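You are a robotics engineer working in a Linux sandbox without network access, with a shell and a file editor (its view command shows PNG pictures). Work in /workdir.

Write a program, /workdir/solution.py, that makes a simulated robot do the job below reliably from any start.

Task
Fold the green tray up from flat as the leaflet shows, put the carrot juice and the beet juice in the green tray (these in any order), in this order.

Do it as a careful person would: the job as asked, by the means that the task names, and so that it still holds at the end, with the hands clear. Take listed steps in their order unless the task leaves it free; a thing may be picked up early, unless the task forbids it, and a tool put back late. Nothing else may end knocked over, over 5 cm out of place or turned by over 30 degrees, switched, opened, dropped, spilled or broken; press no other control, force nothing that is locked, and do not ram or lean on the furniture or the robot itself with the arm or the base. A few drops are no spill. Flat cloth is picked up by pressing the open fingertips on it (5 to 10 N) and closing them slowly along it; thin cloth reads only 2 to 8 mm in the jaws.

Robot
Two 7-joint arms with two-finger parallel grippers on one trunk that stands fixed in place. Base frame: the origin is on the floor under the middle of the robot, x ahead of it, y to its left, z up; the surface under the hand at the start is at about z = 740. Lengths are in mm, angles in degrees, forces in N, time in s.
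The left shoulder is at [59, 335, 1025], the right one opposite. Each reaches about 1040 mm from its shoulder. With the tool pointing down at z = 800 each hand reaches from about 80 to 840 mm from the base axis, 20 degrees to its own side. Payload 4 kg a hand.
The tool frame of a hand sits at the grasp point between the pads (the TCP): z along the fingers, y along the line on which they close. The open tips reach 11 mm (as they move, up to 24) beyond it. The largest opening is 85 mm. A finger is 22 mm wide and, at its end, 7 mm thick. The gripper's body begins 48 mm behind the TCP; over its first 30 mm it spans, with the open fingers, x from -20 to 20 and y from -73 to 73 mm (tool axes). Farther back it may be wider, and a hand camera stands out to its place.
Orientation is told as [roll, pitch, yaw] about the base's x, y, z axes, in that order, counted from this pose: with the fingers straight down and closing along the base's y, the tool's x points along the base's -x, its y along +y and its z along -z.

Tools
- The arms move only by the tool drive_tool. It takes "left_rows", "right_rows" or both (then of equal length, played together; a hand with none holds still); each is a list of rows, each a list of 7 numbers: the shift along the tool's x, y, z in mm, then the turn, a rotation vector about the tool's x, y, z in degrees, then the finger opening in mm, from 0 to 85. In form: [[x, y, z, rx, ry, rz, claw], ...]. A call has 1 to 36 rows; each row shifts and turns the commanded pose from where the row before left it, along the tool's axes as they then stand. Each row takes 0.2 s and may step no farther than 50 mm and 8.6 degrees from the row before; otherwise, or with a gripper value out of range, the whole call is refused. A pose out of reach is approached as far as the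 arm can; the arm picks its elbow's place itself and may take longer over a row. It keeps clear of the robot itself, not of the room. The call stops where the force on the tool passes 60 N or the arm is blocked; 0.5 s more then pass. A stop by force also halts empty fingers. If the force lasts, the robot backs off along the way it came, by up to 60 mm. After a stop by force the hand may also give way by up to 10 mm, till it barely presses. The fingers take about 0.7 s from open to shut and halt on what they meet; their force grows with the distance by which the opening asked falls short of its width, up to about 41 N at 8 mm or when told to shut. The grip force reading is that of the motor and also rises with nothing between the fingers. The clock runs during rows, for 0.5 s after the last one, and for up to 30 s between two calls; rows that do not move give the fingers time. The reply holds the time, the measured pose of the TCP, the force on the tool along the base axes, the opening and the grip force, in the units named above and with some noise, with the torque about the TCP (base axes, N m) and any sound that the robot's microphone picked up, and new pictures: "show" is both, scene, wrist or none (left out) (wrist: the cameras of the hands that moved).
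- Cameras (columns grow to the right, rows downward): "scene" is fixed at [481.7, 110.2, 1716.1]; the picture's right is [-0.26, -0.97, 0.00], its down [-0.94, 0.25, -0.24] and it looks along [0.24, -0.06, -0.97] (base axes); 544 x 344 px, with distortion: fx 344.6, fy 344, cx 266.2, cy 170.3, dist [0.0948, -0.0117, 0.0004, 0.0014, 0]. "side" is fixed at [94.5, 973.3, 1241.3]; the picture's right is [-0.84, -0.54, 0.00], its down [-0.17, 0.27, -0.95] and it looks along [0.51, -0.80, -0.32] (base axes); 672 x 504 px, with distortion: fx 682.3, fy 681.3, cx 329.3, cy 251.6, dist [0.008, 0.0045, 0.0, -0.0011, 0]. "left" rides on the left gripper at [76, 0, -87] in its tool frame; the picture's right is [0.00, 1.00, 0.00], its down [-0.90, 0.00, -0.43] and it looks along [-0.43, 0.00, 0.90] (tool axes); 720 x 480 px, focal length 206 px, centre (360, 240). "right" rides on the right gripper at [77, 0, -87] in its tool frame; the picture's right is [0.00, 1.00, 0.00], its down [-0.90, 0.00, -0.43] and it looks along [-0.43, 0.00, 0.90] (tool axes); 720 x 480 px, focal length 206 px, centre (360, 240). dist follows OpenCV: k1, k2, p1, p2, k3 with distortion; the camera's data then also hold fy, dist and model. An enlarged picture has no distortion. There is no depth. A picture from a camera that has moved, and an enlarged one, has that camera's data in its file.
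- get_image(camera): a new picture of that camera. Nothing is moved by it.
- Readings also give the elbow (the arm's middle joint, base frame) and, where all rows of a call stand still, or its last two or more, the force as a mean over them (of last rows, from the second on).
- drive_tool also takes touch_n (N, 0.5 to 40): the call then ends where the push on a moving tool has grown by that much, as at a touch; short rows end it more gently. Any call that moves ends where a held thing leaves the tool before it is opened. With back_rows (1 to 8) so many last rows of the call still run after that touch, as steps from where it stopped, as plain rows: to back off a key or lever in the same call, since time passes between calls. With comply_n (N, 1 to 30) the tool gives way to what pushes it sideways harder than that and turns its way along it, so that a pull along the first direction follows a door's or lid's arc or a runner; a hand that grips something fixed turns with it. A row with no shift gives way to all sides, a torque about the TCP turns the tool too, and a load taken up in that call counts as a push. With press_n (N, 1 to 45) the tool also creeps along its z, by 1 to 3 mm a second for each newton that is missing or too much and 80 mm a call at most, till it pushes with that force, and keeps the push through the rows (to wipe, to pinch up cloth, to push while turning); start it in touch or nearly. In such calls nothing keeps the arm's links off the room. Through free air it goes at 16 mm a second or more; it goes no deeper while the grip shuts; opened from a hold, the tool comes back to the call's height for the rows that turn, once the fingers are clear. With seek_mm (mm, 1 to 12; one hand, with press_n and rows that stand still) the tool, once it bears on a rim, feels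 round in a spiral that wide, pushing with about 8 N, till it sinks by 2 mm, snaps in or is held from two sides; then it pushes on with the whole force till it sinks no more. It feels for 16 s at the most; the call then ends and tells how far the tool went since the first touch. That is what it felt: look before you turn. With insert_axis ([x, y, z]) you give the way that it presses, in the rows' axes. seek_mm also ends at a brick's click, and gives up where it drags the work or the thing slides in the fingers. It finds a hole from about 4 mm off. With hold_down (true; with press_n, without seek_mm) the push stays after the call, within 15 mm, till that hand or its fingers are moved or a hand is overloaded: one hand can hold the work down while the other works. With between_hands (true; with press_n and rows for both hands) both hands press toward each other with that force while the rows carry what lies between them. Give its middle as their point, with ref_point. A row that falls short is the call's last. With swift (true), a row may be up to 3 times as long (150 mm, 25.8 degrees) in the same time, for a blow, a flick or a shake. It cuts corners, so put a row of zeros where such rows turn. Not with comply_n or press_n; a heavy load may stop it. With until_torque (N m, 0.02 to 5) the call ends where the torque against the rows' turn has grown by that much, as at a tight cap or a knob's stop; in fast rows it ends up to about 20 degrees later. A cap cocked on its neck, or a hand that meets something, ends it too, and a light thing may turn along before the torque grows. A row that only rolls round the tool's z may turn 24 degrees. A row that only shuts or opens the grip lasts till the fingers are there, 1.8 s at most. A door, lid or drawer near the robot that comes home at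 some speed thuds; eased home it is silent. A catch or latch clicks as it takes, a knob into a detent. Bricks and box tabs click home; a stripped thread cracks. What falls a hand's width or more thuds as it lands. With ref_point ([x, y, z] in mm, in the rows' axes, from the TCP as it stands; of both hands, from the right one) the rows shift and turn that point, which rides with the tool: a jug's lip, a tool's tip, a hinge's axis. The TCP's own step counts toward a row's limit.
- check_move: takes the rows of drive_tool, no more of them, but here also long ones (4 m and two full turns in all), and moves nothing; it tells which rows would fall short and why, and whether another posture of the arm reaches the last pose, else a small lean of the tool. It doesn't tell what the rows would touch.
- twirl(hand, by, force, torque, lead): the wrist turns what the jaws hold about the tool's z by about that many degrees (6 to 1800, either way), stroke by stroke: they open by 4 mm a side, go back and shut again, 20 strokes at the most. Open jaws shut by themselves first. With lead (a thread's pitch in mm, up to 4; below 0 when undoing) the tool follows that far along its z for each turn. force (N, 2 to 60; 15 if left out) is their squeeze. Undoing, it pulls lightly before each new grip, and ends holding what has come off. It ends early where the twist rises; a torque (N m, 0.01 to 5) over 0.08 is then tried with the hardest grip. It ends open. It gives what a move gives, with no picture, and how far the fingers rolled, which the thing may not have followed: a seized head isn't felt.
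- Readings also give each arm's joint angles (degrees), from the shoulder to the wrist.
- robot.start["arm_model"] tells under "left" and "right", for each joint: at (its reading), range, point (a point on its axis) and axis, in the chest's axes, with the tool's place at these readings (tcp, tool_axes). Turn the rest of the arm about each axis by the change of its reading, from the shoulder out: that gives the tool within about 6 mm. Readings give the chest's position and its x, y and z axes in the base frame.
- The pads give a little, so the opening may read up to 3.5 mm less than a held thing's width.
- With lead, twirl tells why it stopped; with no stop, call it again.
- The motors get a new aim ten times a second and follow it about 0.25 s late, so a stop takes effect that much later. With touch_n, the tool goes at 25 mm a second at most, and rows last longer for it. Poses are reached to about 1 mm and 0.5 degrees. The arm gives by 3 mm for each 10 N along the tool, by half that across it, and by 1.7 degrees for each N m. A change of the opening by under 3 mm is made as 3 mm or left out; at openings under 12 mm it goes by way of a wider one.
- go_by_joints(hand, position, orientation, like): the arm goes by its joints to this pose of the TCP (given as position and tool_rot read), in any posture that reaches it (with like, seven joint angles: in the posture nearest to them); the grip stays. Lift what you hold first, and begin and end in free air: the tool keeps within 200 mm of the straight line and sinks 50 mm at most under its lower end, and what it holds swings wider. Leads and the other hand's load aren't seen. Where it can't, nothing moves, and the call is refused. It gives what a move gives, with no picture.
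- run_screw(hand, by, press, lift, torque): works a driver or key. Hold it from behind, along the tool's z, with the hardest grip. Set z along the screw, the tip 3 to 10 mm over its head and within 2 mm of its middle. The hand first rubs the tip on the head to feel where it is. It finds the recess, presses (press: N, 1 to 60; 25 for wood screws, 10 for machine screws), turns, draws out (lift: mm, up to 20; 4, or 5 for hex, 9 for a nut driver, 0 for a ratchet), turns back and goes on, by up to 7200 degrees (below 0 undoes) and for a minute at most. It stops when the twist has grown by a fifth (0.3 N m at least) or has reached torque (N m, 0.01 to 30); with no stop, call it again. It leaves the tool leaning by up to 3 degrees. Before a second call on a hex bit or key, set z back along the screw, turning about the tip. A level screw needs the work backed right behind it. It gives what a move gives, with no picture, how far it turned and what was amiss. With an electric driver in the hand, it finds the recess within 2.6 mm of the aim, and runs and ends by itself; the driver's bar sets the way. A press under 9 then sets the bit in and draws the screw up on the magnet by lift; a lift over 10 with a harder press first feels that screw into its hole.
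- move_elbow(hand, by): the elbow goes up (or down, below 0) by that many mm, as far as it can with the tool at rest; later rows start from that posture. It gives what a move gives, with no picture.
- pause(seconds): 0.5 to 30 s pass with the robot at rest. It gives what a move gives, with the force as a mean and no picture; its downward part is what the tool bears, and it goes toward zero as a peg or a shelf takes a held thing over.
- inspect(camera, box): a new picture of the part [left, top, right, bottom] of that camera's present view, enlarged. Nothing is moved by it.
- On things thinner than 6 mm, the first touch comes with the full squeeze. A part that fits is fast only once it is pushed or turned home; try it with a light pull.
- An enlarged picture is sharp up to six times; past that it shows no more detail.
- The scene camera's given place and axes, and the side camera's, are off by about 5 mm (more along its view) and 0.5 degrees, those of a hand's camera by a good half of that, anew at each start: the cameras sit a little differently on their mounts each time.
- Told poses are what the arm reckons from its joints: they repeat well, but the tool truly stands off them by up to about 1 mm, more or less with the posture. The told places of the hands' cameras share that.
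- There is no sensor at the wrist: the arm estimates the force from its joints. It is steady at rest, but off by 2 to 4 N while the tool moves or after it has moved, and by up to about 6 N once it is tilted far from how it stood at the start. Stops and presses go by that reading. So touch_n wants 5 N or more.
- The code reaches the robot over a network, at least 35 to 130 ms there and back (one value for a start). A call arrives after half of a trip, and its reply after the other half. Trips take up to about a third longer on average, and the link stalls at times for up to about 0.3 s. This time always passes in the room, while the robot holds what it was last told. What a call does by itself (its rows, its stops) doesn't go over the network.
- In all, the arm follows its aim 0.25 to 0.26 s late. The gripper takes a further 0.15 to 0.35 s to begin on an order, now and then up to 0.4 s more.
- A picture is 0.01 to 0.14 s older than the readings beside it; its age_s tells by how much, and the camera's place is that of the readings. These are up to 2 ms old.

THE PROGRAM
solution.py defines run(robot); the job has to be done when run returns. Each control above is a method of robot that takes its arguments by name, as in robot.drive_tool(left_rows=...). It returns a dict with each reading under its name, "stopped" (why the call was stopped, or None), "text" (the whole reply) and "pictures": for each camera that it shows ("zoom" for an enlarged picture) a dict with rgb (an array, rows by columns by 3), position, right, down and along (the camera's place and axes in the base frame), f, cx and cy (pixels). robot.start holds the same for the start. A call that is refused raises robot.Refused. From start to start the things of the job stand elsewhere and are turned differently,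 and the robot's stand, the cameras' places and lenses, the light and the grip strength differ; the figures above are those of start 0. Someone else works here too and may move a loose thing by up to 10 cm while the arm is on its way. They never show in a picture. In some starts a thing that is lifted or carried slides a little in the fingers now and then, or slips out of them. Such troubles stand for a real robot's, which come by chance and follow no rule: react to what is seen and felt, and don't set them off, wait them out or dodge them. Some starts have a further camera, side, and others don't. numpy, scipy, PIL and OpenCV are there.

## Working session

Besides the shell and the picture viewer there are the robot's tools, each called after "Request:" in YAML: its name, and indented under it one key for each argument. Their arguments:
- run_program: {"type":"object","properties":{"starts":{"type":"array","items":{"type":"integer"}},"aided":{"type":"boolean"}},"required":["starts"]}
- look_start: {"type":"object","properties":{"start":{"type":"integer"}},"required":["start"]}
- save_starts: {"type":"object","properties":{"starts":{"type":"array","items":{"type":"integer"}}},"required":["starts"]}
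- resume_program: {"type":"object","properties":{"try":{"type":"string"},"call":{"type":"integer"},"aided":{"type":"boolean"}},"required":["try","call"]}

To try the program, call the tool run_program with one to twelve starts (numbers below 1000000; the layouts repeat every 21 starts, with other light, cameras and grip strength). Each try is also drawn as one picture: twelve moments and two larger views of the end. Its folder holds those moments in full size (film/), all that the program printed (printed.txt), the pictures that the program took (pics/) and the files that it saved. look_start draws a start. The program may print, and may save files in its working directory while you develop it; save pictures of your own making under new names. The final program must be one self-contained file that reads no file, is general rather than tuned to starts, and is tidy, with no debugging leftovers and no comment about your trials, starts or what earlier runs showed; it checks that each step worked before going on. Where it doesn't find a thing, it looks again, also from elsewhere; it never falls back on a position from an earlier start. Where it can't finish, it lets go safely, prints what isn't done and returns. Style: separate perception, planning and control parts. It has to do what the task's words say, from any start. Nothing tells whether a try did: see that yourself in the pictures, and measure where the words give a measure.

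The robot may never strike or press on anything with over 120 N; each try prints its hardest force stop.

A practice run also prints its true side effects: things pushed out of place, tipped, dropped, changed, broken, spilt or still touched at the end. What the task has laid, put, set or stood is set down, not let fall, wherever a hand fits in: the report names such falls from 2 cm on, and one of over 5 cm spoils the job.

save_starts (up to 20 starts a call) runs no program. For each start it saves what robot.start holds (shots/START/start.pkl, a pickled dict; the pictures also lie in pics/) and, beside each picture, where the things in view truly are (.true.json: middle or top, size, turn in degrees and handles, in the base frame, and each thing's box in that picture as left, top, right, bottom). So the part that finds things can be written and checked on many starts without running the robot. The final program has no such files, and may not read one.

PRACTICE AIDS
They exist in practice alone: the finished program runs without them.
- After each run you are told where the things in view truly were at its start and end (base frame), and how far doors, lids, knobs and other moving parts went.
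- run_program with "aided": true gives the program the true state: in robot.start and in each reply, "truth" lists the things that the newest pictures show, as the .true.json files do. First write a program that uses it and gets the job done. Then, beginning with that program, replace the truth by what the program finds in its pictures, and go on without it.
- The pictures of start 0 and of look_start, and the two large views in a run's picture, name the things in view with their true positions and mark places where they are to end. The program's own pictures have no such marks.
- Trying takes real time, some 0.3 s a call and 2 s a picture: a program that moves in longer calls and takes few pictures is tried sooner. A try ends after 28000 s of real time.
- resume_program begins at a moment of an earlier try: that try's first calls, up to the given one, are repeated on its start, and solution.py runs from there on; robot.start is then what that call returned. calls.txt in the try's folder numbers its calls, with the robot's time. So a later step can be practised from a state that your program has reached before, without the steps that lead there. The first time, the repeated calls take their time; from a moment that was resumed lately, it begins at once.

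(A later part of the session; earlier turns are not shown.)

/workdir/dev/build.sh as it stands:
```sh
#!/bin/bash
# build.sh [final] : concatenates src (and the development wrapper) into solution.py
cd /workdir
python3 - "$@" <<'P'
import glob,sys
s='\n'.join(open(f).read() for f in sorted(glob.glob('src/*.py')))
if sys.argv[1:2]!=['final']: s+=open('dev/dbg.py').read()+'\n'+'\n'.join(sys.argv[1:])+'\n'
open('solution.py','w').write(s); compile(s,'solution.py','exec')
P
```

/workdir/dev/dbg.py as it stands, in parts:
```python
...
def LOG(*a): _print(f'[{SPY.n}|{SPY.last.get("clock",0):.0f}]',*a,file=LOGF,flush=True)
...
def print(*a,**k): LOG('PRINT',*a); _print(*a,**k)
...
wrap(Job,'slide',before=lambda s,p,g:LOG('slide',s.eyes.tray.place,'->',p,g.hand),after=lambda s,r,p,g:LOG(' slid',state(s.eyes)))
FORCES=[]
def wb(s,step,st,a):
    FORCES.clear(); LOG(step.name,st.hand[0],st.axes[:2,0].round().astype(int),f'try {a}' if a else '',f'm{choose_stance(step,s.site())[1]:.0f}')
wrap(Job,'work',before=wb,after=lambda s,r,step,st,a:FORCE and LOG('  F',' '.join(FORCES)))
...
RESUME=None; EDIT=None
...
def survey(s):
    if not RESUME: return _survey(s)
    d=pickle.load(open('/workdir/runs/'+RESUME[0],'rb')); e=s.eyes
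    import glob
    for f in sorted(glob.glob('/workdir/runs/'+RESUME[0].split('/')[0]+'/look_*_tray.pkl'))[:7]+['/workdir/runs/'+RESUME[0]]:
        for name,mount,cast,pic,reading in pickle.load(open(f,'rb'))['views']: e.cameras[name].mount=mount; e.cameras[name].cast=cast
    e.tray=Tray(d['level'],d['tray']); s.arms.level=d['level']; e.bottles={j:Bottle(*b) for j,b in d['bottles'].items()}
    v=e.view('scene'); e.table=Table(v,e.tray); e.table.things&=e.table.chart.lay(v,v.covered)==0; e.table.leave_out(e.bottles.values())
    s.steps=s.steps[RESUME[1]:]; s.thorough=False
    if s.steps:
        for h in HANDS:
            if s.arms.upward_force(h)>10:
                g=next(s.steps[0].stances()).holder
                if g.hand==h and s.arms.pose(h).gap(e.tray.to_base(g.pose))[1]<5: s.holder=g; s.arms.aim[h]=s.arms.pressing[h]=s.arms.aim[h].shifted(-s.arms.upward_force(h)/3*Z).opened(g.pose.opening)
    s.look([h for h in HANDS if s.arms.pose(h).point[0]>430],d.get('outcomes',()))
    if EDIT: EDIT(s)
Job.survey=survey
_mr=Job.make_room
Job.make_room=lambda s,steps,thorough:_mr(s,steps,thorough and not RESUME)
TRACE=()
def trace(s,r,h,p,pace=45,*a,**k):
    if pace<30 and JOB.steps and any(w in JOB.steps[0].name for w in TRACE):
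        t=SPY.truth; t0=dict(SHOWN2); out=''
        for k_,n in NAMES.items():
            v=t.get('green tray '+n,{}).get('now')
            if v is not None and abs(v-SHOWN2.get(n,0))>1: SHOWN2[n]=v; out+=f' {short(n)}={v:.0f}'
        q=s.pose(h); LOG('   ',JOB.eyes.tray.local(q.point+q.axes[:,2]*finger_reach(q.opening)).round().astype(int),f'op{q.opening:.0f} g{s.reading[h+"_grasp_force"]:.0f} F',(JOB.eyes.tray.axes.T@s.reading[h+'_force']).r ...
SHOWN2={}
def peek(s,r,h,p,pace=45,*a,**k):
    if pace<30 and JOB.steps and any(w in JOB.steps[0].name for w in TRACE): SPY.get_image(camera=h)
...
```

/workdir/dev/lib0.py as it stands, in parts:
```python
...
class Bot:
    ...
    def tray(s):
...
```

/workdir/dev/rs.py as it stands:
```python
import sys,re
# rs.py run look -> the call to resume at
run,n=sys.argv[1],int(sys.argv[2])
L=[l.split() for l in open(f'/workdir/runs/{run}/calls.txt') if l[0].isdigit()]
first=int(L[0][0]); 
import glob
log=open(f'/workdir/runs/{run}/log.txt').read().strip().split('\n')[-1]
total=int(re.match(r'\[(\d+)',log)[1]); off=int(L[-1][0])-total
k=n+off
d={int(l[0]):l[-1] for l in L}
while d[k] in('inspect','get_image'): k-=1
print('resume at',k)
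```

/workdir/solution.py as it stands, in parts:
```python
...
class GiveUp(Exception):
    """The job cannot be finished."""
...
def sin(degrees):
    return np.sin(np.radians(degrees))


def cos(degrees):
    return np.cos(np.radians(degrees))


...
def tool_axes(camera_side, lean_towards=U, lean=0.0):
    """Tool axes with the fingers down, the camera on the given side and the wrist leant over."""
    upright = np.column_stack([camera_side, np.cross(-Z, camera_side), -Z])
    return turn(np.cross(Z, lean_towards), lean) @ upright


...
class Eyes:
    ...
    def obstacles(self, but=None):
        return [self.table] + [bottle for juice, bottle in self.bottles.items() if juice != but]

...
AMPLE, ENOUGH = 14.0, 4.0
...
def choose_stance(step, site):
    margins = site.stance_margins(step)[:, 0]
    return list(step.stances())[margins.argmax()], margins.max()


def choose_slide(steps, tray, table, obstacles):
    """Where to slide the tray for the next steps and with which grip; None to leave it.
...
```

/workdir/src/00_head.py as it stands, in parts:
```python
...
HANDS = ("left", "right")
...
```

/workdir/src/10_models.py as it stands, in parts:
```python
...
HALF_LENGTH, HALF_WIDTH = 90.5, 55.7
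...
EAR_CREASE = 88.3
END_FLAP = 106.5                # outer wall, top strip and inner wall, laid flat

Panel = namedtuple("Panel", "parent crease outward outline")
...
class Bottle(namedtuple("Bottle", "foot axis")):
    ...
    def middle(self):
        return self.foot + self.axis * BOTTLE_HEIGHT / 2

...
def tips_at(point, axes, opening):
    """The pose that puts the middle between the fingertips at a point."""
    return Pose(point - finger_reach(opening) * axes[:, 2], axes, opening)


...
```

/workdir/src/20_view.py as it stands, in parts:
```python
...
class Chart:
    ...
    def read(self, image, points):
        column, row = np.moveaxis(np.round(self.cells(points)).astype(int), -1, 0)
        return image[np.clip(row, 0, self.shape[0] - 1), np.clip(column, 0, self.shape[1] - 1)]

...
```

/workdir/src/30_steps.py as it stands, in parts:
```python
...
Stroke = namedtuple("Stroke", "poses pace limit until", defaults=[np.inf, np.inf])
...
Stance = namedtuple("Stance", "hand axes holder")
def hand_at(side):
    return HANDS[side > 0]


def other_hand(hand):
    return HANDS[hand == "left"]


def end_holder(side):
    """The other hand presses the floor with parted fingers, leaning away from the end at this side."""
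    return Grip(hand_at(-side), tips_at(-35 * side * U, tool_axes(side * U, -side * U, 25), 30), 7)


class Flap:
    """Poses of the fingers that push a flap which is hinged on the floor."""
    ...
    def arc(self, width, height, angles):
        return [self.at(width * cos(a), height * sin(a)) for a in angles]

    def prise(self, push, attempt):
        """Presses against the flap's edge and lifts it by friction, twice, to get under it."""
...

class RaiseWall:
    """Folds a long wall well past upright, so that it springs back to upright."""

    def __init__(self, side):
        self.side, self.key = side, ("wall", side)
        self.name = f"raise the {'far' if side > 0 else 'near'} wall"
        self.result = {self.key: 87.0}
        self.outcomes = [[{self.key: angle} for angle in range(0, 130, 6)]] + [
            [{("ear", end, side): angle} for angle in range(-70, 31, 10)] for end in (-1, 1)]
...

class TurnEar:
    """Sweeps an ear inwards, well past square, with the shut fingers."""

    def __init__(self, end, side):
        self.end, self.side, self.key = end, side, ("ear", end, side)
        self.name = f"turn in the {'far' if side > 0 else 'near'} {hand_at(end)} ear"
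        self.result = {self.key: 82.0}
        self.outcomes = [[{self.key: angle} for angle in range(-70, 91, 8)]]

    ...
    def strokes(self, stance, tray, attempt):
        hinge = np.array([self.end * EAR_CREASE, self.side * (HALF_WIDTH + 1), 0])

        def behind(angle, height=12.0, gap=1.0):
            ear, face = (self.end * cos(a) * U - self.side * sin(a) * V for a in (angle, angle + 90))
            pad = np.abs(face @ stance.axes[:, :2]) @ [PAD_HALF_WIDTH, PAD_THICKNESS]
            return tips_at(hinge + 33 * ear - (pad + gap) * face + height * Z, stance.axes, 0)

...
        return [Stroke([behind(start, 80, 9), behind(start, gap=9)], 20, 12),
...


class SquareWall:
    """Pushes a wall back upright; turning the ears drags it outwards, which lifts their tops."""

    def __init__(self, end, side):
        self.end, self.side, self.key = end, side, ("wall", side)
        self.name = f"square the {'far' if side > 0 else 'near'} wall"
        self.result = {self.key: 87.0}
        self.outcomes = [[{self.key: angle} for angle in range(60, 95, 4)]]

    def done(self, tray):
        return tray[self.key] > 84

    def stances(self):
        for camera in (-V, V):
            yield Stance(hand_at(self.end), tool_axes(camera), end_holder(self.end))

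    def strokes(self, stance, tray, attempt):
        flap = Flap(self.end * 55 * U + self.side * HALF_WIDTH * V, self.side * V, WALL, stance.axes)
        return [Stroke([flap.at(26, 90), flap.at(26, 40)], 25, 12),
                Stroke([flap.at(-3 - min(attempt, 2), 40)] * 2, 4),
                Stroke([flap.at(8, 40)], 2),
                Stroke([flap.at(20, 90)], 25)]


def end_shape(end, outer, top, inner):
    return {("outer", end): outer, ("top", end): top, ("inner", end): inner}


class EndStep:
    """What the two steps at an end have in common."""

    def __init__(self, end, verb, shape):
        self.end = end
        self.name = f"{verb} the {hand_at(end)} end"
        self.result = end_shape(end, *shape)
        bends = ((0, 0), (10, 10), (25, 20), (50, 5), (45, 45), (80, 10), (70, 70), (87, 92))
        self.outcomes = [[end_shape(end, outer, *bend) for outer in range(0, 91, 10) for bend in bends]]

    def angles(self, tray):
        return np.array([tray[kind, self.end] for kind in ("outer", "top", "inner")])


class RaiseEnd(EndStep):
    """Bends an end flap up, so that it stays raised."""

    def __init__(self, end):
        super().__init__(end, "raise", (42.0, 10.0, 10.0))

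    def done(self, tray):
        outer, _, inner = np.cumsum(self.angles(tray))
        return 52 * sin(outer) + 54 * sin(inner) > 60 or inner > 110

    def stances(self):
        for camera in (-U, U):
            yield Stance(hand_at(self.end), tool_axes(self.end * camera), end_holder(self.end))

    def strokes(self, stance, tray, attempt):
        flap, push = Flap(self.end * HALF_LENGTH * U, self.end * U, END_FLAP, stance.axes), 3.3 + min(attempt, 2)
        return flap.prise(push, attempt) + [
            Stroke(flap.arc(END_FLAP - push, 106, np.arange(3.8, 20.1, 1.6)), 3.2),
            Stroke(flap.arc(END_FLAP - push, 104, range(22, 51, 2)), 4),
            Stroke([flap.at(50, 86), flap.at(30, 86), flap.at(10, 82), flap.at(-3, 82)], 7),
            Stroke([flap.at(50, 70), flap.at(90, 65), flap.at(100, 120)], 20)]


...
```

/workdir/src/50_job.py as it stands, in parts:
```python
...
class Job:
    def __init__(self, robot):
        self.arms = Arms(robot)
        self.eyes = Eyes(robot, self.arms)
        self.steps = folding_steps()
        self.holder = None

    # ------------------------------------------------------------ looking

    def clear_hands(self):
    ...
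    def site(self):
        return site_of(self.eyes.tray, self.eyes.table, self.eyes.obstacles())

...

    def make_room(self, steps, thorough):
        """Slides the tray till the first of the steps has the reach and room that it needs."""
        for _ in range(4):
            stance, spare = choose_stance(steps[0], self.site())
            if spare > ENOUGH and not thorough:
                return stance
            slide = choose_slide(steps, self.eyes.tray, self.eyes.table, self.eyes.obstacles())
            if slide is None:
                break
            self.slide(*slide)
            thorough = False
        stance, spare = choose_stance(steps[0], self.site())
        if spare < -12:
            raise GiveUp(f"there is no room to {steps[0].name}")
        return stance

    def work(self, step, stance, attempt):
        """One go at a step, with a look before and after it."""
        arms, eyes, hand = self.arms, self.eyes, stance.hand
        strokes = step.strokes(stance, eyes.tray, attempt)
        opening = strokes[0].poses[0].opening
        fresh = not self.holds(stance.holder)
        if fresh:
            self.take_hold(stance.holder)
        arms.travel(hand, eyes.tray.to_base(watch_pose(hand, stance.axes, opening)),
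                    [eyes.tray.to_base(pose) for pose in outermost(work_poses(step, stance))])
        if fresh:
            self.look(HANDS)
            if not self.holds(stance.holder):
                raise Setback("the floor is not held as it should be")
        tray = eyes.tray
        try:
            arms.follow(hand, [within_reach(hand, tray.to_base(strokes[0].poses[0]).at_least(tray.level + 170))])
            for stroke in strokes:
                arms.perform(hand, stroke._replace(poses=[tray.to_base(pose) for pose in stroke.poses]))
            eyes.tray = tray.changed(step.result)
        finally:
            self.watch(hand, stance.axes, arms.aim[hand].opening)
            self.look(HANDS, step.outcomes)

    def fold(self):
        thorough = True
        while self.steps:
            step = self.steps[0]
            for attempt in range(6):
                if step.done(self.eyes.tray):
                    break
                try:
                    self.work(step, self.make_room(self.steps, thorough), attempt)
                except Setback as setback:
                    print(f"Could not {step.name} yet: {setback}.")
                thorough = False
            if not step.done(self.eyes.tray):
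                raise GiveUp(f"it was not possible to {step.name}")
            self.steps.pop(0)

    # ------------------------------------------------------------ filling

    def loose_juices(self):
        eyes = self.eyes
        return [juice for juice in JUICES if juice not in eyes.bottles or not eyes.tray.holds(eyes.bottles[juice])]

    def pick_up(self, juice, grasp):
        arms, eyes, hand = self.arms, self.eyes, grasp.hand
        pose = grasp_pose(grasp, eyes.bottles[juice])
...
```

Request:
resume_program:
  try: "029_start2"
  call: 223
  aided: true

```text
start 2: the program ran to its end; ended at 583 s after 151 calls; force stops 1, the hardest at 60 N; side effects: gift is still touched; picture: runs/030_start2/film.png
truly, at the start (base frame, mm): green tray middle [570.0, -16.0, 741.0], turned -35.0 degrees; carrot juice middle [671.0, 206.0, 806.0], turned -88.0 degrees; green tray inside top [573.0, -13.0, 742.0], turned -35.0 degrees; beet juice middle [849.0, -43.0, 806.0], turned -91.0 degrees; green tray front wall middle [524.0, -84.0, 741.0], turned to -0.0 degrees (shut 90.0, open 0.0); green tray left front ear middle [432.0, -18.0, 741.0], turned to -0.0 degrees (shut 90.0, open 0.0); green tray right front ear middle [617.0, -147.0, 741.0], turned to -0.0 degrees (shut 90.0, open 0.0); green tray left outer wall middle [474.0, 50.0, 741.0], turned to 0.0 degrees (shut 90.0, open 0.0); green tray left wall top middle [451.0, 66.0, 741.0], turned to -0.0 degrees (shut 90.0, open 0.0); green tray left inner wall middle [428.0, 82.0, 741.0], turned to -0.0 degrees (shut 90.0, open 0.0); green tray right outer wall middle [666.0, -83.0, 741.0], turned to 0.0 degrees (shut 90.0, open 0.0); green tray right wall top middle [690.0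, -99.0, 741.0], turned to -0.0 degrees (shut 90.0, open 0.0); green tray back wall middle [617.0, 51.0, 741.0], turned to -0.0 degrees (shut 90.0, open 0.0); green tray left back ear middle [523.0, 114.0, 741.0], turned to 0.0 degrees (shut 90.0, open 0.0); green tray right inner wall middle [713.0, -115.0, 741.0], turned to -0.0 degrees (shut 90.0, open 0.0); green tray right back ear middle [709.0, -14.0, 741.0], turned to 0.0 degrees (shut 90.0, open 0.0)
truly, at the end (base frame, mm): green tray middle [551.0, -43.0, 741.0], turned -32.0 degrees; carrot juice middle [671.0, 206.0, 806.0], turned -88.0 degrees; green tray inside top [553.0, -40.0, 742.0], turned -32.0 degrees; beet juice middle [849.0, -43.0, 806.0], turned -91.0 degrees; green tray right back ear middle [648.0, -62.0, 769.0], turned to 81.2 degrees (shut 90.0, open 0.0); green tray right front ear middle [610.0, -122.0, 769.0], turned to 82.6 degrees (shut 90.0, open 0.0); green tray back wall middle [583.0, 7.0, 767.0], turned to 82.1 degrees (shut 90.0, open 0.0); green tray front wall middle [520.0, -94.0, 767.0], turned to 82.1 degrees (shut 90.0, open 0.0); green tray right outer wall middle [650.0, -106.0, 741.0], turned to 0.8 degrees (shut 90.0, open 0.0); green tray right wall top middle [674.0, -121.0, 742.0], turned to 1.0 degrees (shut 90.0, open 0.0); green tray right inner wall middle [698.0, -135.0, 743.0], turned to 0.0 degrees (shut 90.0, open 0.0); green tray left back ear middle [492.0, 35.0, 769.0], turned to 81.8 degrees (shut 90.0, open 0.0); green tray left front ear middle [455.0, -25.0, 769.0], turned to 81.8 degrees (shut 90.0, open 0.0); green tray left inner wall middle [468.0, 9.0, 796.0], turned to 74.3 degrees (shut 90.0, open 0.0); green tray left outer wall middle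 [461.0, 13.0, 762.0], turned to 53.4 degrees (shut 90.0, open 0.0); green tray left wall top middle [448.0, 21.0, 785.0], turned to 32.4 degrees (shut 90.0, open 0.0)
truly, parts that move: green tray front wall turns from 90 (shut) to 0 (open) degrees: -0 at the start, -0 to 165.6 on the way, 82.1 at the end; green tray left front ear turns from 90 (shut) to 0 (open) degrees: -0 at the start, -78.3 to 146.1 on the way, 81.8 at the end; green tray right front ear turns from 90 (shut) to 0 (open) degrees: -0 at the start, -78.3 to 160.3 on the way, 82.6 at the end; green tray left outer wall turns from 90 (shut) to 0 (open) degrees: 0 at the start, 0 to 94.9 on the way, 53.4 at the end; green tray left wall top turns from 90 (shut) to 0 (open) degrees: -0 at the start, -0 to 69.2 on the way, 32.4 at the end; green tray left inner wall turns from 90 (shut) to 0 (open) degrees: -0 at the start, -0 to 124.9 on the way, 74.3 at the end; green tray right outer wall turns from 90 (shut) to 0 (open) degrees: 0 at the start, 0 to 1.5 on the way, 0.8 at the end; green tray right wall top turns from 90 (shut) to 0 (open) degrees: -0 at the start, -0 to 1.2 on the way, 1 at the end
```

```bash
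cd /workdir && grep -v bottle runs/030_start2/log.txt | cut -c1-130 | sed 's/^\[[0-9]*|[0-9]*\] *//'
```

```text
tray 0.98 [550.7 -43.  -32.1] err[-0.3  1.   0.9] FW=84/84 BW=87/88 LFE=85/75 LBE=84/76 RFE=83/83 RBE=85/81
raise the left end l [1 0]  m14
[-211    1    1] op20 g0 F [ 2 -2  1]  FW=84 BW=88 LFE=75 LBE=76 RFE=83 RBE=81 stops so far=1, the hardest at 60 N
[-208    1    0] op20 g0 F [ 1 -1  2]  stops so far=1, the hardest at 60 N
[-208    1    0] op20 g0 F [-4  1  3]  stops so far=1, the hardest at 60 N
[-208    1    3] op20 g0 F [-3 -1 -1]  LOW=2 stops so far=1, the hardest at 60 N
[-211    0    3] op20 g0 F [ 2 -1  0]  LOW=1 stops so far=1, the hardest at 60 N
[-211    1   -1] op20 g0 F [ 3 -2  1]  stops so far=1, the hardest at 60 N
[-208    1    0] op20 g0 F [-4  0  4]  stops so far=1, the hardest at 60 N
[-208    1    3] op20 g0 F [-3 -1 -2]  LOW=2 stops so far=1, the hardest at 60 N
[-207    1   11] op20 g0 F [-3  0 -1]  LWT=5 LIW=5 stops so far=1, the hardest at 60 N
[-205    1   21] op20 g0 F [-1 -1 -1]  LOW=4 LWT=9 LIW=8 stops so far=1, the hardest at 60 N
[-202    1   29] op20 g0 F [-1 -1 -1]  LOW=7 LWT=11 LIW=10 stops so far=1, the hardest at 60 N
[-200    1   35] op20 g0 F [ 0  0 -1]  LOW=10 stops so far=1, the hardest at 60 N
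[-194    1   46] op20 g0 F [0 0 0]  LOW=14 LWT=14 LIW=14 stops so far=1, the hardest at 60 N
[-189    0   56] op20 g0 F [ 1 -1 -1]  BW=87 LOW=21 LWT=13 LIW=12 stops so far=1, the hardest at 60 N
[-183    1   64] op20 g0 F [ 1 -2 -1]  BW=86 LOW=26 stops so far=1, the hardest at 60 N
[-176    0   72] op20 g0 F [ 3 -2 -1]  BW=84 LBE=77 LOW=33 stops so far=1, the hardest at 60 N
[-168    1   80] op20 g0 F [ 1 -2 -1]  FW=82 BW=83 LFE=77 LOW=40 LWT=12 LIW=11 stops so far=1, the hardest at 60 N
[-151    0   86] op20 g0 F [ 1 -1  1]  LWT=25 LIW=15 stops so far=1, the hardest at 60 N
[-132    1   85] op20 g0 F [ 2 -2 -1]  FW=80 BW=80 LFE=81 LBE=81 LOW=56 LWT=22 LIW=12 stops so far=1, the hardest at 
[-112    1   82] op20 g0 F [ 3 -1 -1]  LFE=86 LBE=86 LOW=74 LWT=18 LIW=8 stops so far=1, the hardest at 60 N
[-98   0  82] op20 g0 F [ 2 -1  0]  LFE=88 LBE=88 LOW=85 LWT=15 LIW=7 stops so far=1, the hardest at 60 N
[-201    1  119] op20 g0 F [ 2 -1 -1]  LFE=75 LBE=76 LOW=40 LWT=10 LIW=3 stops so far=1, the hardest at 60 N
tray 0.97 [550.9 -42.6 -32.1] err[-0.1  1.4 -0.1] FW=80/80 BW=77/80 LOW=38/40 LWT=10/10 LIW=5/3
lock the left end l [ 0 -1]  m14
[-188    0   67] op36 g0 F [ 2 -2  0]  LFE=76 LOW=45 stops so far=1, the hardest at 60 N
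[-148    0   82] op36 g0 F [ 1 -2  0]  BW=78 LFE=84 LBE=83 LOW=67 LWT=13 LIW=5 stops so far=1, the hardest at 60 N
[-115    0   84] op36 g0 F [ 1 -2 -1]  LFE=88 LBE=88 LOW=85 LWT=14 stops so far=1, the hardest at 60 N
[-96   1  84] op36 g0 F [ 0  0 -1]  LFE=92 LBE=92 LOW=91 LWT=22 LIW=11 stops so far=1, the hardest at 60 N
[-80   1  64] op36 g1 F [ 3 -2  2]  LFE=97 LBE=97 LWT=57 LIW=15 stops so far=1, the hardest at 60 N
[-79   1  55] op36 g0 F [3 0 2]  BW=79 LWT=69 LIW=20 stops so far=1, the hardest at 60 N
[-77   1  47] op36 g0 F [ 2 -1  4]  LFE=100 LBE=99 LOW=92 LWT=62 LIW=44 stops so far=1, the hardest at 60 N
[-75   1  37] op36 g0 F [ 2 -3  1]  LFE=95 LBE=95 LOW=91 LWT=61 LIW=60 stops so far=1, the hardest at 60 N
[-75   1  32] op36 g1 F [ 3 -3  2]  LBE=94 LIW=68 stops so far=1, the hardest at 60 N
[-77   1  25] op30 g0 F [ 5 -3  1]  LFE=90 LBE=90 LOW=89 LWT=60 LIW=83 stops so far=1, the hardest at 60 N
[-81   1  19] op24 g1 F [ 5 -2  2]  LWT=57 LIW=98 stops so far=1, the hardest at 60 N
[-84   1  11] op19 g1 F [ 5 -1  0]  FW=81 BW=81 LIW=110 stops so far=1, the hardest at 60 N
[-88   1   9] op6 g35 F [ 0 -1  1]  LOW=90 LWT=59 LIW=120 stops so far=1, the hardest at 60 N
[-87   1  12] op6 g35 F [ 1  0 -5]  FW=82 BW=82 stops so far=1, the hardest at 60 N
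[-87   1  14] op6 g35 F [ 4  0 -8]  LWT=58 LIW=122 ROW=2 stops so far=1, the hardest at 60 N
[-87   1  13] op6 g35 F [ 2  0 -8]  stops so far=1, the hardest at 60 N
[-88   0  90] op21 g0 F [ 2 -1 -1]  LFE=81 LBE=81 LOW=51 LWT=34 LIW=71 stops so far=1, the hardest at 60 N
tray 0.97 [551.  -42.2 -31.9] err[-1.   1.8  0.1] LFE=84/81 LBE=84/81 LOW=51/51 LWT=85/34 LIW=90/71
lock the left end l [ 0 -1] try 1 m14
[-161   -1   16] op36 g0 F [ 2  0 -1]  stops so far=1, the hardest at 60 N
[-153   -1   27] op36 g0 F [ 1 -1 -2]  LOW=54 stops so far=1, the hardest at 60 N
[-142   -1   35] op36 g0 F [ 3 -1 -2]  BW=81 LFE=85 LBE=85 LOW=67 stops so far=1, the hardest at 60 N
[-129   -1   40] op36 g0 F [ 1 -2  0]  LFE=88 LBE=88 LOW=82 stops so far=1, the hardest at 60 N
[-116    0   42] op36 g0 F [0 0 0]  LFE=118 LBE=116 LOW=94 stops so far=1, the hardest at 60 N
[-114    0   49] op36 g0 F [0 0 0]  LFE=109 LBE=108 LOW=93 stops so far=1, the hardest at 60 N
[-109   -1   51] op36 g0 F [ 0 -1 -1]  LFE=103 LBE=102 stops so far=1, the hardest at 60 N
[-102    0   51] op37 g0 F [ 1 -1  1]  LFE=116 LBE=113 stops so far=1, the hardest at 60 N
[-95   0  50] op37 g0 F [ 0 -1  0]  LFE=121 LBE=118 LOW=95 LWT=35 LIW=67 stops so far=1, the hardest at 60 N
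[-87   0  49] op37 g0 F [ 2 -1  2]  FW=80 BW=80 LFE=88 LBE=90 LOW=83 LWT=38 LIW=74 stops so far=1, the hardest at 60
[-78   0  45] op36 g1 F [2 0 0]  BW=81 LBE=88 LOW=84 LIW=78 stops so far=1, the hardest at 60 N
[-76   0  37] op36 g0 F [ 3 -2  2]  LOW=86 LIW=87 stops so far=1, the hardest at 60 N
[-76   0  31] op36 g0 F [ 2 -2  0]  LFE=89 LWT=40 LIW=91 stops so far=1, the hardest at 60 N
[-79   0  24] op30 g0 F [ 2 -1  0]  LOW=88 LWT=45 LIW=99 stops so far=1, the hardest at 60 N
[-82   0  18] op24 g0 F [ 3 -1 -1]  LBE=89 LWT=48 LIW=108 stops so far=1, the hardest at 60 N
[-84   0  10] op18 g0 F [ 5 -1  0]  FW=81 LOW=90 LWT=51 LIW=116 stops so far=1, the hardest at 60 N
[-87   0   9] op6 g35 F [ 6 -1  1]  LWT=55 LIW=124 stops so far=1, the hardest at 60 N
[-87   0  10] op6 g35 F [ 8 -1 -5]  FW=82 stops so far=1, the hardest at 60 N
[-87  -1  12] op6 g35 F [ 8  0 -8]  stops so far=1, the hardest at 60 N
[-88  -1  10] op6 g35 F [ 8  0 -6]  BW=82 stops so far=1, the hardest at 60 N
[-88   0  89] op21 g0 F [ 2 -3  0]  LFE=82 LBE=82 LOW=54 LWT=32 LIW=74 stops so far=1, the hardest at 60 N
tray 0.97 [550.8 -42.  -31.6] err[-0.2  1.   0.4]
end [550.8 -42.  -31.6] err[-0.2  1.   0.4] FW=82/82 BW=80/82 LFE=85/82 LBE=85/82 LOW=53/53 LWT=84/32 LIW=90/74 RFE=83/8
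```

```bash
cd /workdir && python3 - <<'P'
s=open('dev/dbg.py').read()
s=s.replace(""",out,*[f'{a}={b}' for a,b in s.reading.items() if not a.startswith(HANDS+('chest','clock','text','truth','pictures','stopped'))])""",",out)")
open('dev/dbg.py','w').write(s)
s=open('src/30_steps.py').read()
old=s[s.index("        start, finish = -55 - 8"):s.index("class SquareWall")]
new='''        start = -55 - 8 * min(attempt, 2)
        flat = [behind(150 + 5 * i, 12 + 2.5 * i) for i in range(5)]    # higher up, the wall can give way
        return [Stroke([behind(start, 80, 9), behind(start, gap=9)], 20, 12),
                Stroke([behind(a) for a in np.linspace(start, 138, 17)] + flat + flat[-1:], 10),
                Stroke(flat[::-2] + [behind(a) for a in np.linspace(138, 60, 8)] + [behind(55, 90)], 15)]


'''
s=s.replace(old,new)
open('src/30_steps.py','w').write(s)
P
python3 dev/rs.py 029_start2 180; dev/build.sh "RESUME=('029_start2/look_180_tray.pkl',4)" "TRACE=('lock','ear')" "FINE=4" "STOP_AFTER=6"
```

```text
resume at 177
```

Request:
resume_program:
  try: "029_start2"
  call: 177
  aided: true

```text
start 2: the program ran to its end; ended at 592 s after 201 calls; force stops 1, the hardest at 60 N; side effects: gift is still touched; picture: runs/031_start2/film.png
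truly, at the start (base frame, mm): green tray middle [570.0, -16.0, 741.0], turned -35.0 degrees; carrot juice middle [671.0, 206.0, 806.0], turned -88.0 degrees; green tray inside top [573.0, -13.0, 742.0], turned -35.0 degrees; beet juice middle [849.0, -43.0, 806.0], turned -91.0 degrees; green tray front wall middle [524.0, -84.0, 741.0], turned to -0.0 degrees (shut 90.0, open 0.0); green tray left front ear middle [432.0, -18.0, 741.0], turned to -0.0 degrees (shut 90.0, open 0.0); green tray right front ear middle [617.0, -147.0, 741.0], turned to -0.0 degrees (shut 90.0, open 0.0); green tray left outer wall middle [474.0, 50.0, 741.0], turned to 0.0 degrees (shut 90.0, open 0.0); green tray left wall top middle [451.0, 66.0, 741.0], turned to -0.0 degrees (shut 90.0, open 0.0); green tray left inner wall middle [428.0, 82.0, 741.0], turned to -0.0 degrees (shut 90.0, open 0.0); green tray right outer wall middle [666.0, -83.0, 741.0], turned to 0.0 degrees (shut 90.0, open 0.0); green tray right wall top middle [690.0, -99.0, 741.0], turned to -0.0 degrees (shut 90.0, open 0.0); green tray back wall middle [617.0, 51.0, 741.0], turned to -0.0 degrees (shut 90.0, open 0.0); green tray left back ear middle [523.0, 114.0, 741.0], turned to 0.0 degrees (shut 90.0, open 0.0); green tray right inner wall middle [713.0, -115.0, 741.0], turned to -0.0 degrees (shut 90.0, open 0.0); green tray right back ear middle [709.0, -14.0, 741.0], turned to 0.0 degrees (shut 90.0, open 0.0)
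truly, at the end (base frame, mm): green tray middle [552.0, -43.0, 741.0], turned -33.0 degrees; carrot juice middle [671.0, 206.0, 806.0], turned -88.0 degrees; green tray inside top [554.0, -40.0, 742.0], turned -33.0 degrees; beet juice middle [849.0, -43.0, 806.0], turned -91.0 degrees; green tray right back ear middle [647.0, -65.0, 766.0], turned to 81.2 degrees (shut 90.0, open 0.0); green tray right front ear middle [611.0, -120.0, 766.0], turned to 82.6 degrees (shut 90.0, open 0.0); green tray back wall middle [583.0, 5.0, 767.0], turned to 87.5 degrees (shut 90.0, open 0.0); green tray front wall middle [521.0, -91.0, 767.0], turned to 87.7 degrees (shut 90.0, open 0.0); green tray right outer wall middle [650.0, -107.0, 741.0], turned to 0.0 degrees (shut 90.0, open 0.0); green tray right wall top middle [674.0, -122.0, 741.0], turned to 1.0 degrees (shut 90.0, open 0.0); green tray left inner wall middle [480.0, 4.0, 768.0], turned to 97.0 degrees (shut 90.0, open 0.0); green tray right inner wall middle [698.0, -137.0, 742.0], turned to 0.0 degrees (shut 90.0, open 0.0); green tray left outer wall middle [476.0, 6.0, 767.0], turned to 89.5 degrees (shut 90.0, open 0.0); green tray left wall top middle [478.0, 5.0, 793.0], turned to 82.2 degrees (shut 90.0, open 0.0); green tray left back ear middle [495.0, 32.0, 766.0], turned to 89.5 degrees (shut 90.0, open 0.0); green tray left front ear middle [460.0, -22.0, 766.0], turned to 89.5 degrees (shut 90.0, open 0.0)
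truly, parts that move: green tray front wall turns from 90 (shut) to 0 (open) degrees: -0 at the start, -0 to 165.6 on the way, 87.7 at the end; green tray left front ear turns from 90 (shut) to 0 (open) degrees: -0 at the start, -78.3 to 160.9 on the way, 89.5 at the end; green tray right front ear turns from 90 (shut) to 0 (open) degrees: -0 at the start, -78.3 to 160.3 on the way, 82.6 at the end; green tray left outer wall turns from 90 (shut) to 0 (open) degrees: 0 at the start, 0 to 90.9 on the way, 89.5 at the end; green tray left wall top turns from 90 (shut) to 0 (open) degrees: -0 at the start, -0 to 104.6 on the way, 82.2 at the end; green tray left inner wall turns from 90 (shut) to 0 (open) degrees: -0 at the start, -0 to 107.5 on the way, 97 at the end; green tray right outer wall turns from 90 (shut) to 0 (open) degrees: 0 at the start, 0 to 0.3 on the way, 0 at the end; green tray right wall top turns from 90 (shut) to 0 (open) degrees: -0 at the start, -0 to 1.2 on the way, 1 at the end
Could not lock the left end yet: the fingers bear on something.
```

```bash
cd /workdir && cat > dev/lg.sh <<'P'
#!/bin/bash
# lg.sh run [width]
grep -v " bottle " /workdir/runs/$1/log.txt | grep -v "STOP stopped in row .*held thing" | cut -c1-${2:-130} | sed 's/^\[[0-9]*|[0-9]*\]    *\[/ [/; s/  */ /g'
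P
chmod +x dev/lg.sh; dev/lg.sh 031_start2
```

```text
[4|379] tray 0.97 [550.4 -43.2 -32.3] err[0.4 1.8 0.7] FW=83/84 BW=85/84 LFE=-40/-38 LBE=-38/-38 RFE=82/83 RBE=85/81
[4|379] turn in the near left ear l [ 0 -1] m14
 [34 1 6] op30 g1 F [ 1 -5 14] FW=84 BW=84 LFE=-38 LBE=-38 RFE=83 RBE=81
 [34 2 6] op31 g3 F [ 0 -8 20] 
 [-91 -95 11] op0 g28 F [ 2 -1 -1] 
 [-115 -80 11] op0 g28 F [ 3 -1 0] FW=85 LFE=-13
 [-124 -52 11] op0 g28 F [ 2 -3 -1] FW=90 LFE=29
 [-106 -25 11] op0 g28 F [ 2 -2 1] FW=92 LFE=83
 [-80 -21 12] op0 g28 F [ 2 -1 -1] FW=90 LFE=127
 [-62 -32 17] op0 g28 F [ 2 -1 -2] FW=80 LFE=153
 [-58 -38 21] op0 g28 F [ 0 0 -3] FW=78 LFE=161
 [-73 -23 12] op0 g28 F [ 1 -1 0] LFE=132
 [-94 -22 12] op0 g28 F [ 3 -1 0] LFE=101
 [-116 -34 24] op0 g28 F [ 2 -2 0] LFE=86
 [-118 -36 77] op0 g28 F [ 2 -1 -1] 
 [-119 -37 90] op0 g28 F [ 2 -1 -1] 
[53|438] tray 0.97 [550.6 -42.4 -32.1] err[-0.4 1.6 0.9] FW=78/78 LFE=90/86
[53|438] turn in the far left ear l [ 0 -1] m14
 [-90 95 12] op0 g29 F [ 3 -1 2] 
 [-115 81 12] op0 g28 F [2 0 0] LBE=-13
 [-125 52 12] op0 g28 F [2 0 0] BW=90 LBE=26
 [-106 26 12] op0 g28 F [ 1 -2 -1] BW=92 LBE=82
 [-80 22 12] op0 g28 F [ 2 -1 1] BW=87 LBE=127
 [-62 32 17] op0 g28 F [ 2 -2 -2] BW=77 LBE=154
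 [-58 38 22] op0 g28 F [ 2 -1 0] BW=75 LBE=162
 [-73 24 11] op0 g27 F [3 0 0] LBE=134
 [-95 23 12] op0 g27 F [ 3 -2 -2] LBE=101
 [-116 35 25] op0 g28 F [ 2 0 -1] LBE=87
 [-118 37 77] op0 g28 F [ 3 -1 0] 
 [-118 37 90] op0 g28 F [ 2 -2 -1] 
[84|463] tray 0.97 [550.8 -42.7 -32.1] err[-0.2 1.3 0.9] BW=73/75 LBE=91/87
[84|463] square the near wall l [ 0 -1] m14
 [-55 -93 39] op20 g0 F [ 2 -1 1] 
 [-55 -78 40] op20 g0 F [ 2 -3 1] FW=80
 [-54 -66 40] op20 g0 F [ 3 -3 0] FW=92
 [-54 -66 40] op20 g0 F [ 2 -4 0] 
 [-55 -71 39] op20 g0 F [3 0 0] 
 [-55 -75 40] op20 g0 F [ 3 -1 -1] 
 [-54 -86 89] op20 g0 F [ 4 -2 0] 
[105|482] tray 0.97 [551.7 -41.6 -32.3] err[-0.3 1.4 0.7] FW=92/92
[105|482] square the far wall l [ 0 -1] m14
[116|496] tray 0.97 [551.7 -41.7 -32.3] err[-0.3 1.3 0.7] BW=87/88
[116|496] raise the left end l [1 0] m14
[133|528] tray 0.97 [554.1 -43.5 -32.5] err[ 2.1 -0.5 0.5] LOW=31/27 LWT=10/27 LIW=10/1
[133|528] lock the left end l [ 0 -1] m14
 [-177 0 77] op36 g0 F [ 3 0 -1] FW=89 BW=88 LOW=41 LWT=33 LIW=2
 [-116 0 84] op36 g0 F [ 2 -2 0] LFE=88 LOW=67 LWT=49 LIW=8
 [-90 0 80] op36 g0 F [ 1 -2 0] LBE=89 LOW=80 LWT=55 LIW=9
 [-79 0 56] op36 g0 F [ 2 -3 -1] LFE=89 LWT=86 LIW=11
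 [-77 0 53] op36 g1 F [ 1 -1 10] LOW=83 LWT=92 LIW=6
 [-79 0 49] op39 g8 F [-7 0 19] LFE=106 LBE=106 LOW=91 LWT=96 LIW=3
[156|555] tray 0.96 [549.7 -42.7 -32.7] err[-2.3 0.3 0.3] FW=91/88 LOW=48/47 LWT=57/51 LIW=23/1
[156|555] PRINT Could not lock the left end yet: the fingers bear on something.
[156|555] lock the left end l [ 0 -1] try 1 m14
 [-159 -1 21] op36 g0 F [ 0 -1 -1] LFE=86 LBE=87 LOW=54 LWT=56 LIW=1
 [-146 0 33] op35 g0 F [ 3 -1 0] FW=88 LOW=61
 [-129 0 41] op35 g0 F [ 1 -1 -1] LFE=89 LBE=89 LOW=80 LWT=51
 [-117 0 43] op36 g0 F [ 0 -2 2] LFE=90 LBE=90 LOW=90
 [-113 0 51] op35 g0 F [ 0 -1 0] 
 [-104 0 52] op36 g0 F [ 0 -1 0] LWT=56
 [-95 0 51] op37 g0 F [-1 -1 0] LWT=65
 [-88 0 49] op37 g0 F [ 2 -2 2] LWT=80 LIW=2
 [-79 -1 46] op36 g0 F [ 2 -1 0] LWT=98 LIW=7
 [-76 -1 38] op36 g0 F [ 2 -1 2] LWT=104 LIW=13
 [-76 -1 32] op36 g0 F [ 4 -1 3] LIW=22
 [-79 0 26] op31 g0 F [ 3 -2 2] LIW=37
 [-82 -1 19] op24 g1 F [ 4 -2 1] LIW=54
 [-81 -1 16] op19 g3 F [ 7 -2 6] LIW=57
 [-87 -1 17] op6 g35 F [ 5 -2 7] LWT=73 LIW=108
 [-87 -1 17] op6 g35 F [ 7 -3 2] 
 [-87 -1 17] op6 g35 F [ 6 -3 3] 
 [-89 0 90] op21 g0 F [ 2 0 -2] LWT=82 LIW=97
[200|590] tray 0.99 [550.5 -44.2 -32.5] err[-1.5 -1.2 0.5] BW=83/88 LOW=89/90 LWT=92/82 LIW=93/97
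[201|590] end [550.5 -44.2 -32.5] err[-1.5 -1.2 0.5] FW=91/88 BW=83/88 LFE=87/90 LBE=92/90 LOW=89/90 LWT=92/82 LIW=93/97 RFE=82/8
```

```bash
cd /workdir && python3 - <<'P'
s=open('src/30_steps.py').read()
old=s[s.index("def end_shape("):]
new='''def end_shape(end, outer, top, inner):
    return {("outer", end): outer, ("top", end): top, ("inner", end): inner}


class EndStep(Step):
    """What the two steps at an end have in common."""

    def __init__(self, end, verb, shape):
        self.end = end
        self.name = f"{verb} the {hand_at(end)} end"
        self.result = end_shape(end, *shape)
        bends = ((0, 0), (10, 10), (28, 2), (50, 5), (35, 40), (35, 70), (80, 10), (83, 96))
        self.outcomes = [[end_shape(end, outer, *bend) for outer in range(0, 91, 10) for bend in bends]]

    def angles(self, tray):
        return np.array([tray[kind, self.end] for kind in END_PANELS])

    def edge(self, tray):
        """How far out from its crease and how high the flap's free edge stands."""
        slopes, lengths = np.cumsum(self.angles(tray)), list(END_PANELS.values())
        return cos(slopes) @ lengths, sin(slopes) @ lengths

    def curled(self, tray):
        return self.angles(tray).sum() > 115


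class RaiseEnd(EndStep):
    """Bends an end flap up, so that it stays raised."""

    def __init__(self, end):
        super().__init__(end, "raise", (32.0, 20.0, 3.0))

    def done(self, tray):
        return self.edge(tray)[1] > 56 or self.curled(tray)

    def stances(self):
        for camera in (-U, U):
            yield Stance(hand_at(self.end), tool_axes(self.end * camera), end_holder(self.end))

    def strokes(self, stance, tray, attempt):
        flap, push = Flap(self.end * HALF_LENGTH * U, self.end * U, END_FLAP, stance.axes), 3.3 + min(attempt, 2)
        out, height = self.edge(tray)
        if height < 20:
            strokes = flap.prise(push, attempt) + [
                Stroke(flap.arc(END_FLAP - push, 106, np.arange(3.8, 20.1, 1.6)), 3.2),
                Stroke(flap.arc(END_FLAP - push, 104, range(22, 51, 2)), 4)]
        else:
            chord, slope = np.hypot(out, height), np.degrees(np.arctan2(height, out))
            strokes = [Stroke([flap.at(out + 10, 100), flap.at(out + 10, height - 12)], 30, 15),
                       Stroke([flap.at(chord * cos(a) - push, chord * sin(a) - 10)
                               for a in np.linspace(slope, 56, 12)], 4)]
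        return strokes + [Stroke([flap.at(50, 86), flap.at(30, 86), flap.at(10, 82), flap.at(-3, 82)], 7),
                          Stroke([flap.at(50, 60), flap.at(95, 55), flap.at(100, 120)], 20)]


class RollEnd(EndStep):
    """One finger rolls the raised flap over the ears; both then pinch it till its tabs catch."""

    def __init__(self, end):
        super().__init__(end, "lock", (89.0, 83.0, 96.0))
        self.needs = [SquareWall(end, -1), SquareWall(end, 1), RaiseEnd(end)]

    def done(self, tray):
        outer, top, inner = self.angles(tray)
        return outer > 80 and top + inner > 150

    def stances(self):
        for camera in (-V, V):
            yield Stance(hand_at(self.end), tool_axes(camera), end_holder(self.end))

    def strokes(self, stance, tray, attempt):
        def at(inner, height, opening=36):
            """The inner finger's pad this far from the tray's middle."""
            return tips_at(self.end * (inner + opening / 2) * U + height * Z, stance.axes, opening)

        if self.curled(tray):       # push the outer wall up and drag over its top
            upright = [at(100 + 52 * cos(a), 52 * sin(a) - 9) for a in range(30, 91, 10)]
            strokes = [Stroke([at(162, 120), at(162, 17)], 30, 12), Stroke(upright, 6),
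                       Stroke([at(99, 50), at(95, 53), at(90, 53.5), at(80, 52), at(70, 50, 44)], 3, 22)]
        else:                       # push the whole flap upright, then bend it over
            upright = [at(180, 48), at(170, 60), at(158, 71), at(130, 80), at(97, 84, 50)]
            strokes = [Stroke([at(196, 120), at(196, 42)], 30, 12), Stroke(upright, 17),
                       Stroke([at(95 - 34 * sin(a), 55 + 34 * cos(a), 50) for a in range(15, 91, 15)], 10, 15)]
        down = [(60, 45, 48), (57, 38, 38), (57, 32, 36), (63, 25, 30), (69, 19, 24)]
        pinch = [at(75, 11, 18)] * 3 + [at(87, height, 0) for height in (11, 11, 12, 13, 14, 15, 16, 16, 16, 14)]
        return strokes + [*[Stroke([at(*place)] * 2, 5, 18) for place in down],
                          Stroke(pinch, 6, until=10),
                          Stroke([at(77, 15, 21)] * 4 + [at(77, 90, 21)], 25)]


def folding_steps():
    """The leaflet's order: long walls, ears, then the ends."""
    steps = [RaiseWall(side) for side in (-1, 1)] + [TurnEar(end, side) for end in (1, -1) for side in (-1, 1)]
    for roll in (RollEnd(-1), RollEnd(1)):
        steps += [*roll.needs, roll]
    return steps
'''
s=s.replace(old,new)
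s=s.replace('''class RaiseWall:''','''class Step:
    """A fold: the shape that it should leave (result), others that it may leave (outcomes), and its strokes."""

    needs = ()          # steps that have to hold good whenever this one is tried
    tries = 6
    essential = True


class RaiseWall(Step):''')
s=s.replace("class TurnEar:","class TurnEar(Step):")
s=s.replace('''class SquareWall:
    """Pushes a wall back upright; turning the ears drags it outwards, which lifts their tops."""
''','''class SquareWall(Step):
    """Pushes a wall back upright; turning the ears drags it outwards, which lifts their tops."""

    tries, essential = 2, False
''')
s=s.replace("self.result = {self.key: 82.0}","self.result = {self.key: 86.0}")
s=s.replace("return tray[self.key] > 84","return tray[self.key] > 85")
open('src/30_steps.py','w').write(s)

s=open('src/10_models.py').read()
s=s.replace("END_FLAP = 106.5                # outer wall, top strip and inner wall, laid flat\n",'''END_PANELS = {"outer": 51.9, "top": 4.5, "inner": 50.1}     # lengths of an end's walls and the strip between them
END_FLAP = sum(END_PANELS.values())
''')
open('src/10_models.py','w').write(s)

s=open('src/50_job.py').read()
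old=s[s.index("    def fold(self):"):s.index("    # ------------------------------------------------------------ filling")]
new='''    def achieve(self, step):
        for attempt in range(step.tries):
            if step.done(self.eyes.tray):
                return
            for needed in step.needs:
                self.achieve(needed)
            try:
                self.work(step, self.make_room(step), attempt)
            except Setback as setback:
                print(f"Could not {step.name} yet: {setback}.")
        if step.essential and not step.done(self.eyes.tray):
            raise GiveUp(f"it was not possible to {step.name}")

    def fold(self):
        while self.steps:
            self.achieve(self.steps[0])
            self.steps.pop(0)

'''
s=s.replace(old,new)
old=s[s.index("    def make_room(self"):s.index("    def work(self")]
new='''    def make_room(self, step):
        """Slides the tray till the step has the reach and room that it needs; the first slide looks far ahead."""
        steps = [step] + [later for later in self.steps if later is not step]
        for _ in range(4):
            stance, spare = choose_stance(step, self.site())
            if spare > ENOUGH and self.settled:
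                return stance
            slide = choose_slide(steps, self.eyes.tray, self.eyes.table, self.eyes.obstacles())
            if slide:
                self.slide(*slide)
            self.settled = True
            if not slide:
                break
        stance, spare = choose_stance(step, self.site())
        if spare < -12:
            raise GiveUp(f"there is no room to {step.name}")
        return stance

'''
s=s.replace(old,new)
s=s.replace("        self.holder = None\n\n    # ------------------------------------------------------------ looking","        self.holder = None\n        self.settled = False        # whether the tray has been given a place to be folded at\n\n    # ------------------------------------------------------------ looking")
open('src/50_job.py','w').write(s)

s=open('dev/dbg.py').read()
s=s.replace("s.thorough=False","s.settled=True")
s=s.replace("_mr=Job.make_room\nJob.make_room=lambda s,steps,thorough:_mr(s,steps,thorough and not RESUME)\n","")
s=s.replace("    FORCES.clear(); LOG(","    global NOW; NOW=step.name; FORCES.clear(); LOG(")
s=s.replace("any(w in JOB.steps[0].name for w in TRACE)","any(w in NOW for w in TRACE)")
s=s.replace("FORCES=[]\n","FORCES=[]; NOW=''\n")
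s=s.replace(".round().astype(int),out)",".round().astype(int),*([s.reading[other_hand(h)+'_force']] if BOTH else []),out)")
s=s.replace("SHOWN2={}\n","SHOWN2={}; BOTH=False\n")
s=s.replace("g=next(s.steps[0].stances()).holder","g=next(s.steps[0].stances()).holder")
open('dev/dbg.py','w').write(s)
P
python3 dev/rs.py 029_start2 261; dev/build.sh "RESUME=('029_start2/look_261_tray.pkl',9)" "TRACE=('lock',)" "FINE=4" "STOP_AFTER=3"; python3 -m pyflakes solution.py 2>/dev/null | head
```

```text
resume at 258
```

Request:
resume_program:
  try: "029_start2"
  call: 258
  aided: true

```text
start 2: the program ran to its end; ended at 684 s after 129 calls; force stops 0; side effects: gift is still touched; picture: runs/032_start2/film.png
truly, at the start (base frame, mm): green tray middle [570.0, -16.0, 741.0], turned -35.0 degrees; carrot juice middle [671.0, 206.0, 806.0], turned -88.0 degrees; green tray inside top [573.0, -13.0, 742.0], turned -35.0 degrees; beet juice middle [849.0, -43.0, 806.0], turned -91.0 degrees; green tray front wall middle [524.0, -84.0, 741.0], turned to -0.0 degrees (shut 90.0, open 0.0); green tray left front ear middle [432.0, -18.0, 741.0], turned to -0.0 degrees (shut 90.0, open 0.0); green tray right front ear middle [617.0, -147.0, 741.0], turned to -0.0 degrees (shut 90.0, open 0.0); green tray left outer wall middle [474.0, 50.0, 741.0], turned to 0.0 degrees (shut 90.0, open 0.0); green tray left wall top middle [451.0, 66.0, 741.0], turned to -0.0 degrees (shut 90.0, open 0.0); green tray left inner wall middle [428.0, 82.0, 741.0], turned to -0.0 degrees (shut 90.0, open 0.0); green tray right outer wall middle [666.0, -83.0, 741.0], turned to 0.0 degrees (shut 90.0, open 0.0); green tray right wall top middle [690.0, -99.0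, 741.0], turned to -0.0 degrees (shut 90.0, open 0.0); green tray back wall middle [617.0, 51.0, 741.0], turned to -0.0 degrees (shut 90.0, open 0.0); green tray left back ear middle [523.0, 114.0, 741.0], turned to 0.0 degrees (shut 90.0, open 0.0); green tray right inner wall middle [713.0, -115.0, 741.0], turned to -0.0 degrees (shut 90.0, open 0.0); green tray right back ear middle [709.0, -14.0, 741.0], turned to 0.0 degrees (shut 90.0, open 0.0)
truly, at the end (base frame, mm): green tray middle [567.0, -30.0, 741.0], turned -58.0 degrees; carrot juice middle [671.0, 206.0, 806.0], turned -88.0 degrees; green tray inside top [570.0, -28.0, 742.0], turned -58.0 degrees; beet juice middle [849.0, -43.0, 806.0], turned -91.0 degrees; green tray right front ear middle [585.0, -126.0, 768.0], turned to 82.5 degrees (shut 90.0, open 0.0); green tray right back ear middle [644.0, -91.0, 768.0], turned to 81.0 degrees (shut 90.0, open 0.0); green tray back wall middle [617.0, 1.0, 767.0], turned to 84.7 degrees (shut 90.0, open 0.0); green tray front wall middle [516.0, -61.0, 767.0], turned to 82.8 degrees (shut 90.0, open 0.0); green tray right outer wall middle [628.0, -130.0, 741.0], turned to 0.6 degrees (shut 90.0, open 0.0); green tray right wall top middle [643.0, -154.0, 742.0], turned to 0.9 degrees (shut 90.0, open 0.0); green tray right inner wall middle [658.0, -178.0, 742.0], turned to 0.0 degrees (shut 90.0, open 0.0); green tray left back ear middle [548.0, 66.0, 768.0], turned to 83.2 degrees (shut 90.0, open 0.0); green tray left front ear middle [489.0, 30.0, 768.0], turned to 81.7 degrees (shut 90.0, open 0.0); green tray left inner wall middle [514.0, 55.0, 796.0], turned to 70.1 degrees (shut 90.0, open 0.0); green tray left outer wall middle [511.0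, 61.0, 761.0], turned to 51.1 degrees (shut 90.0, open 0.0); green tray left wall top middle [502.0, 75.0, 784.0], turned to 35.4 degrees (shut 90.0, open 0.0)
truly, parts that move: green tray front wall turns from 90 (shut) to 0 (open) degrees: -0 at the start, -0 to 91.8 on the way, 82.8 at the end; green tray left front ear turns from 90 (shut) to 0 (open) degrees: -0 at the start, -0 to 113.3 on the way, 81.7 at the end; green tray right front ear turns from 90 (shut) to 0 (open) degrees: -0 at the start, -0 to 82.6 on the way, 82.5 at the end; green tray left outer wall turns from 90 (shut) to 0 (open) degrees: 0 at the start, 0 to 91.8 on the way, 51.1 at the end; green tray left wall top turns from 90 (shut) to 0 (open) degrees: -0 at the start, -0 to 67.1 on the way, 35.4 at the end; green tray left inner wall turns from 90 (shut) to 0 (open) degrees: -0 at the start, -0 to 121.2 on the way, 70.1 at the end; green tray right outer wall turns from 90 (shut) to 0 (open) degrees: 0 at the start, 0 to 0.6 on the way, 0.6 at the end; green tray right wall top turns from 90 (shut) to 0 (open) degrees: -0 at the start, -0 to 1 on the way, 0.9 at the end
```

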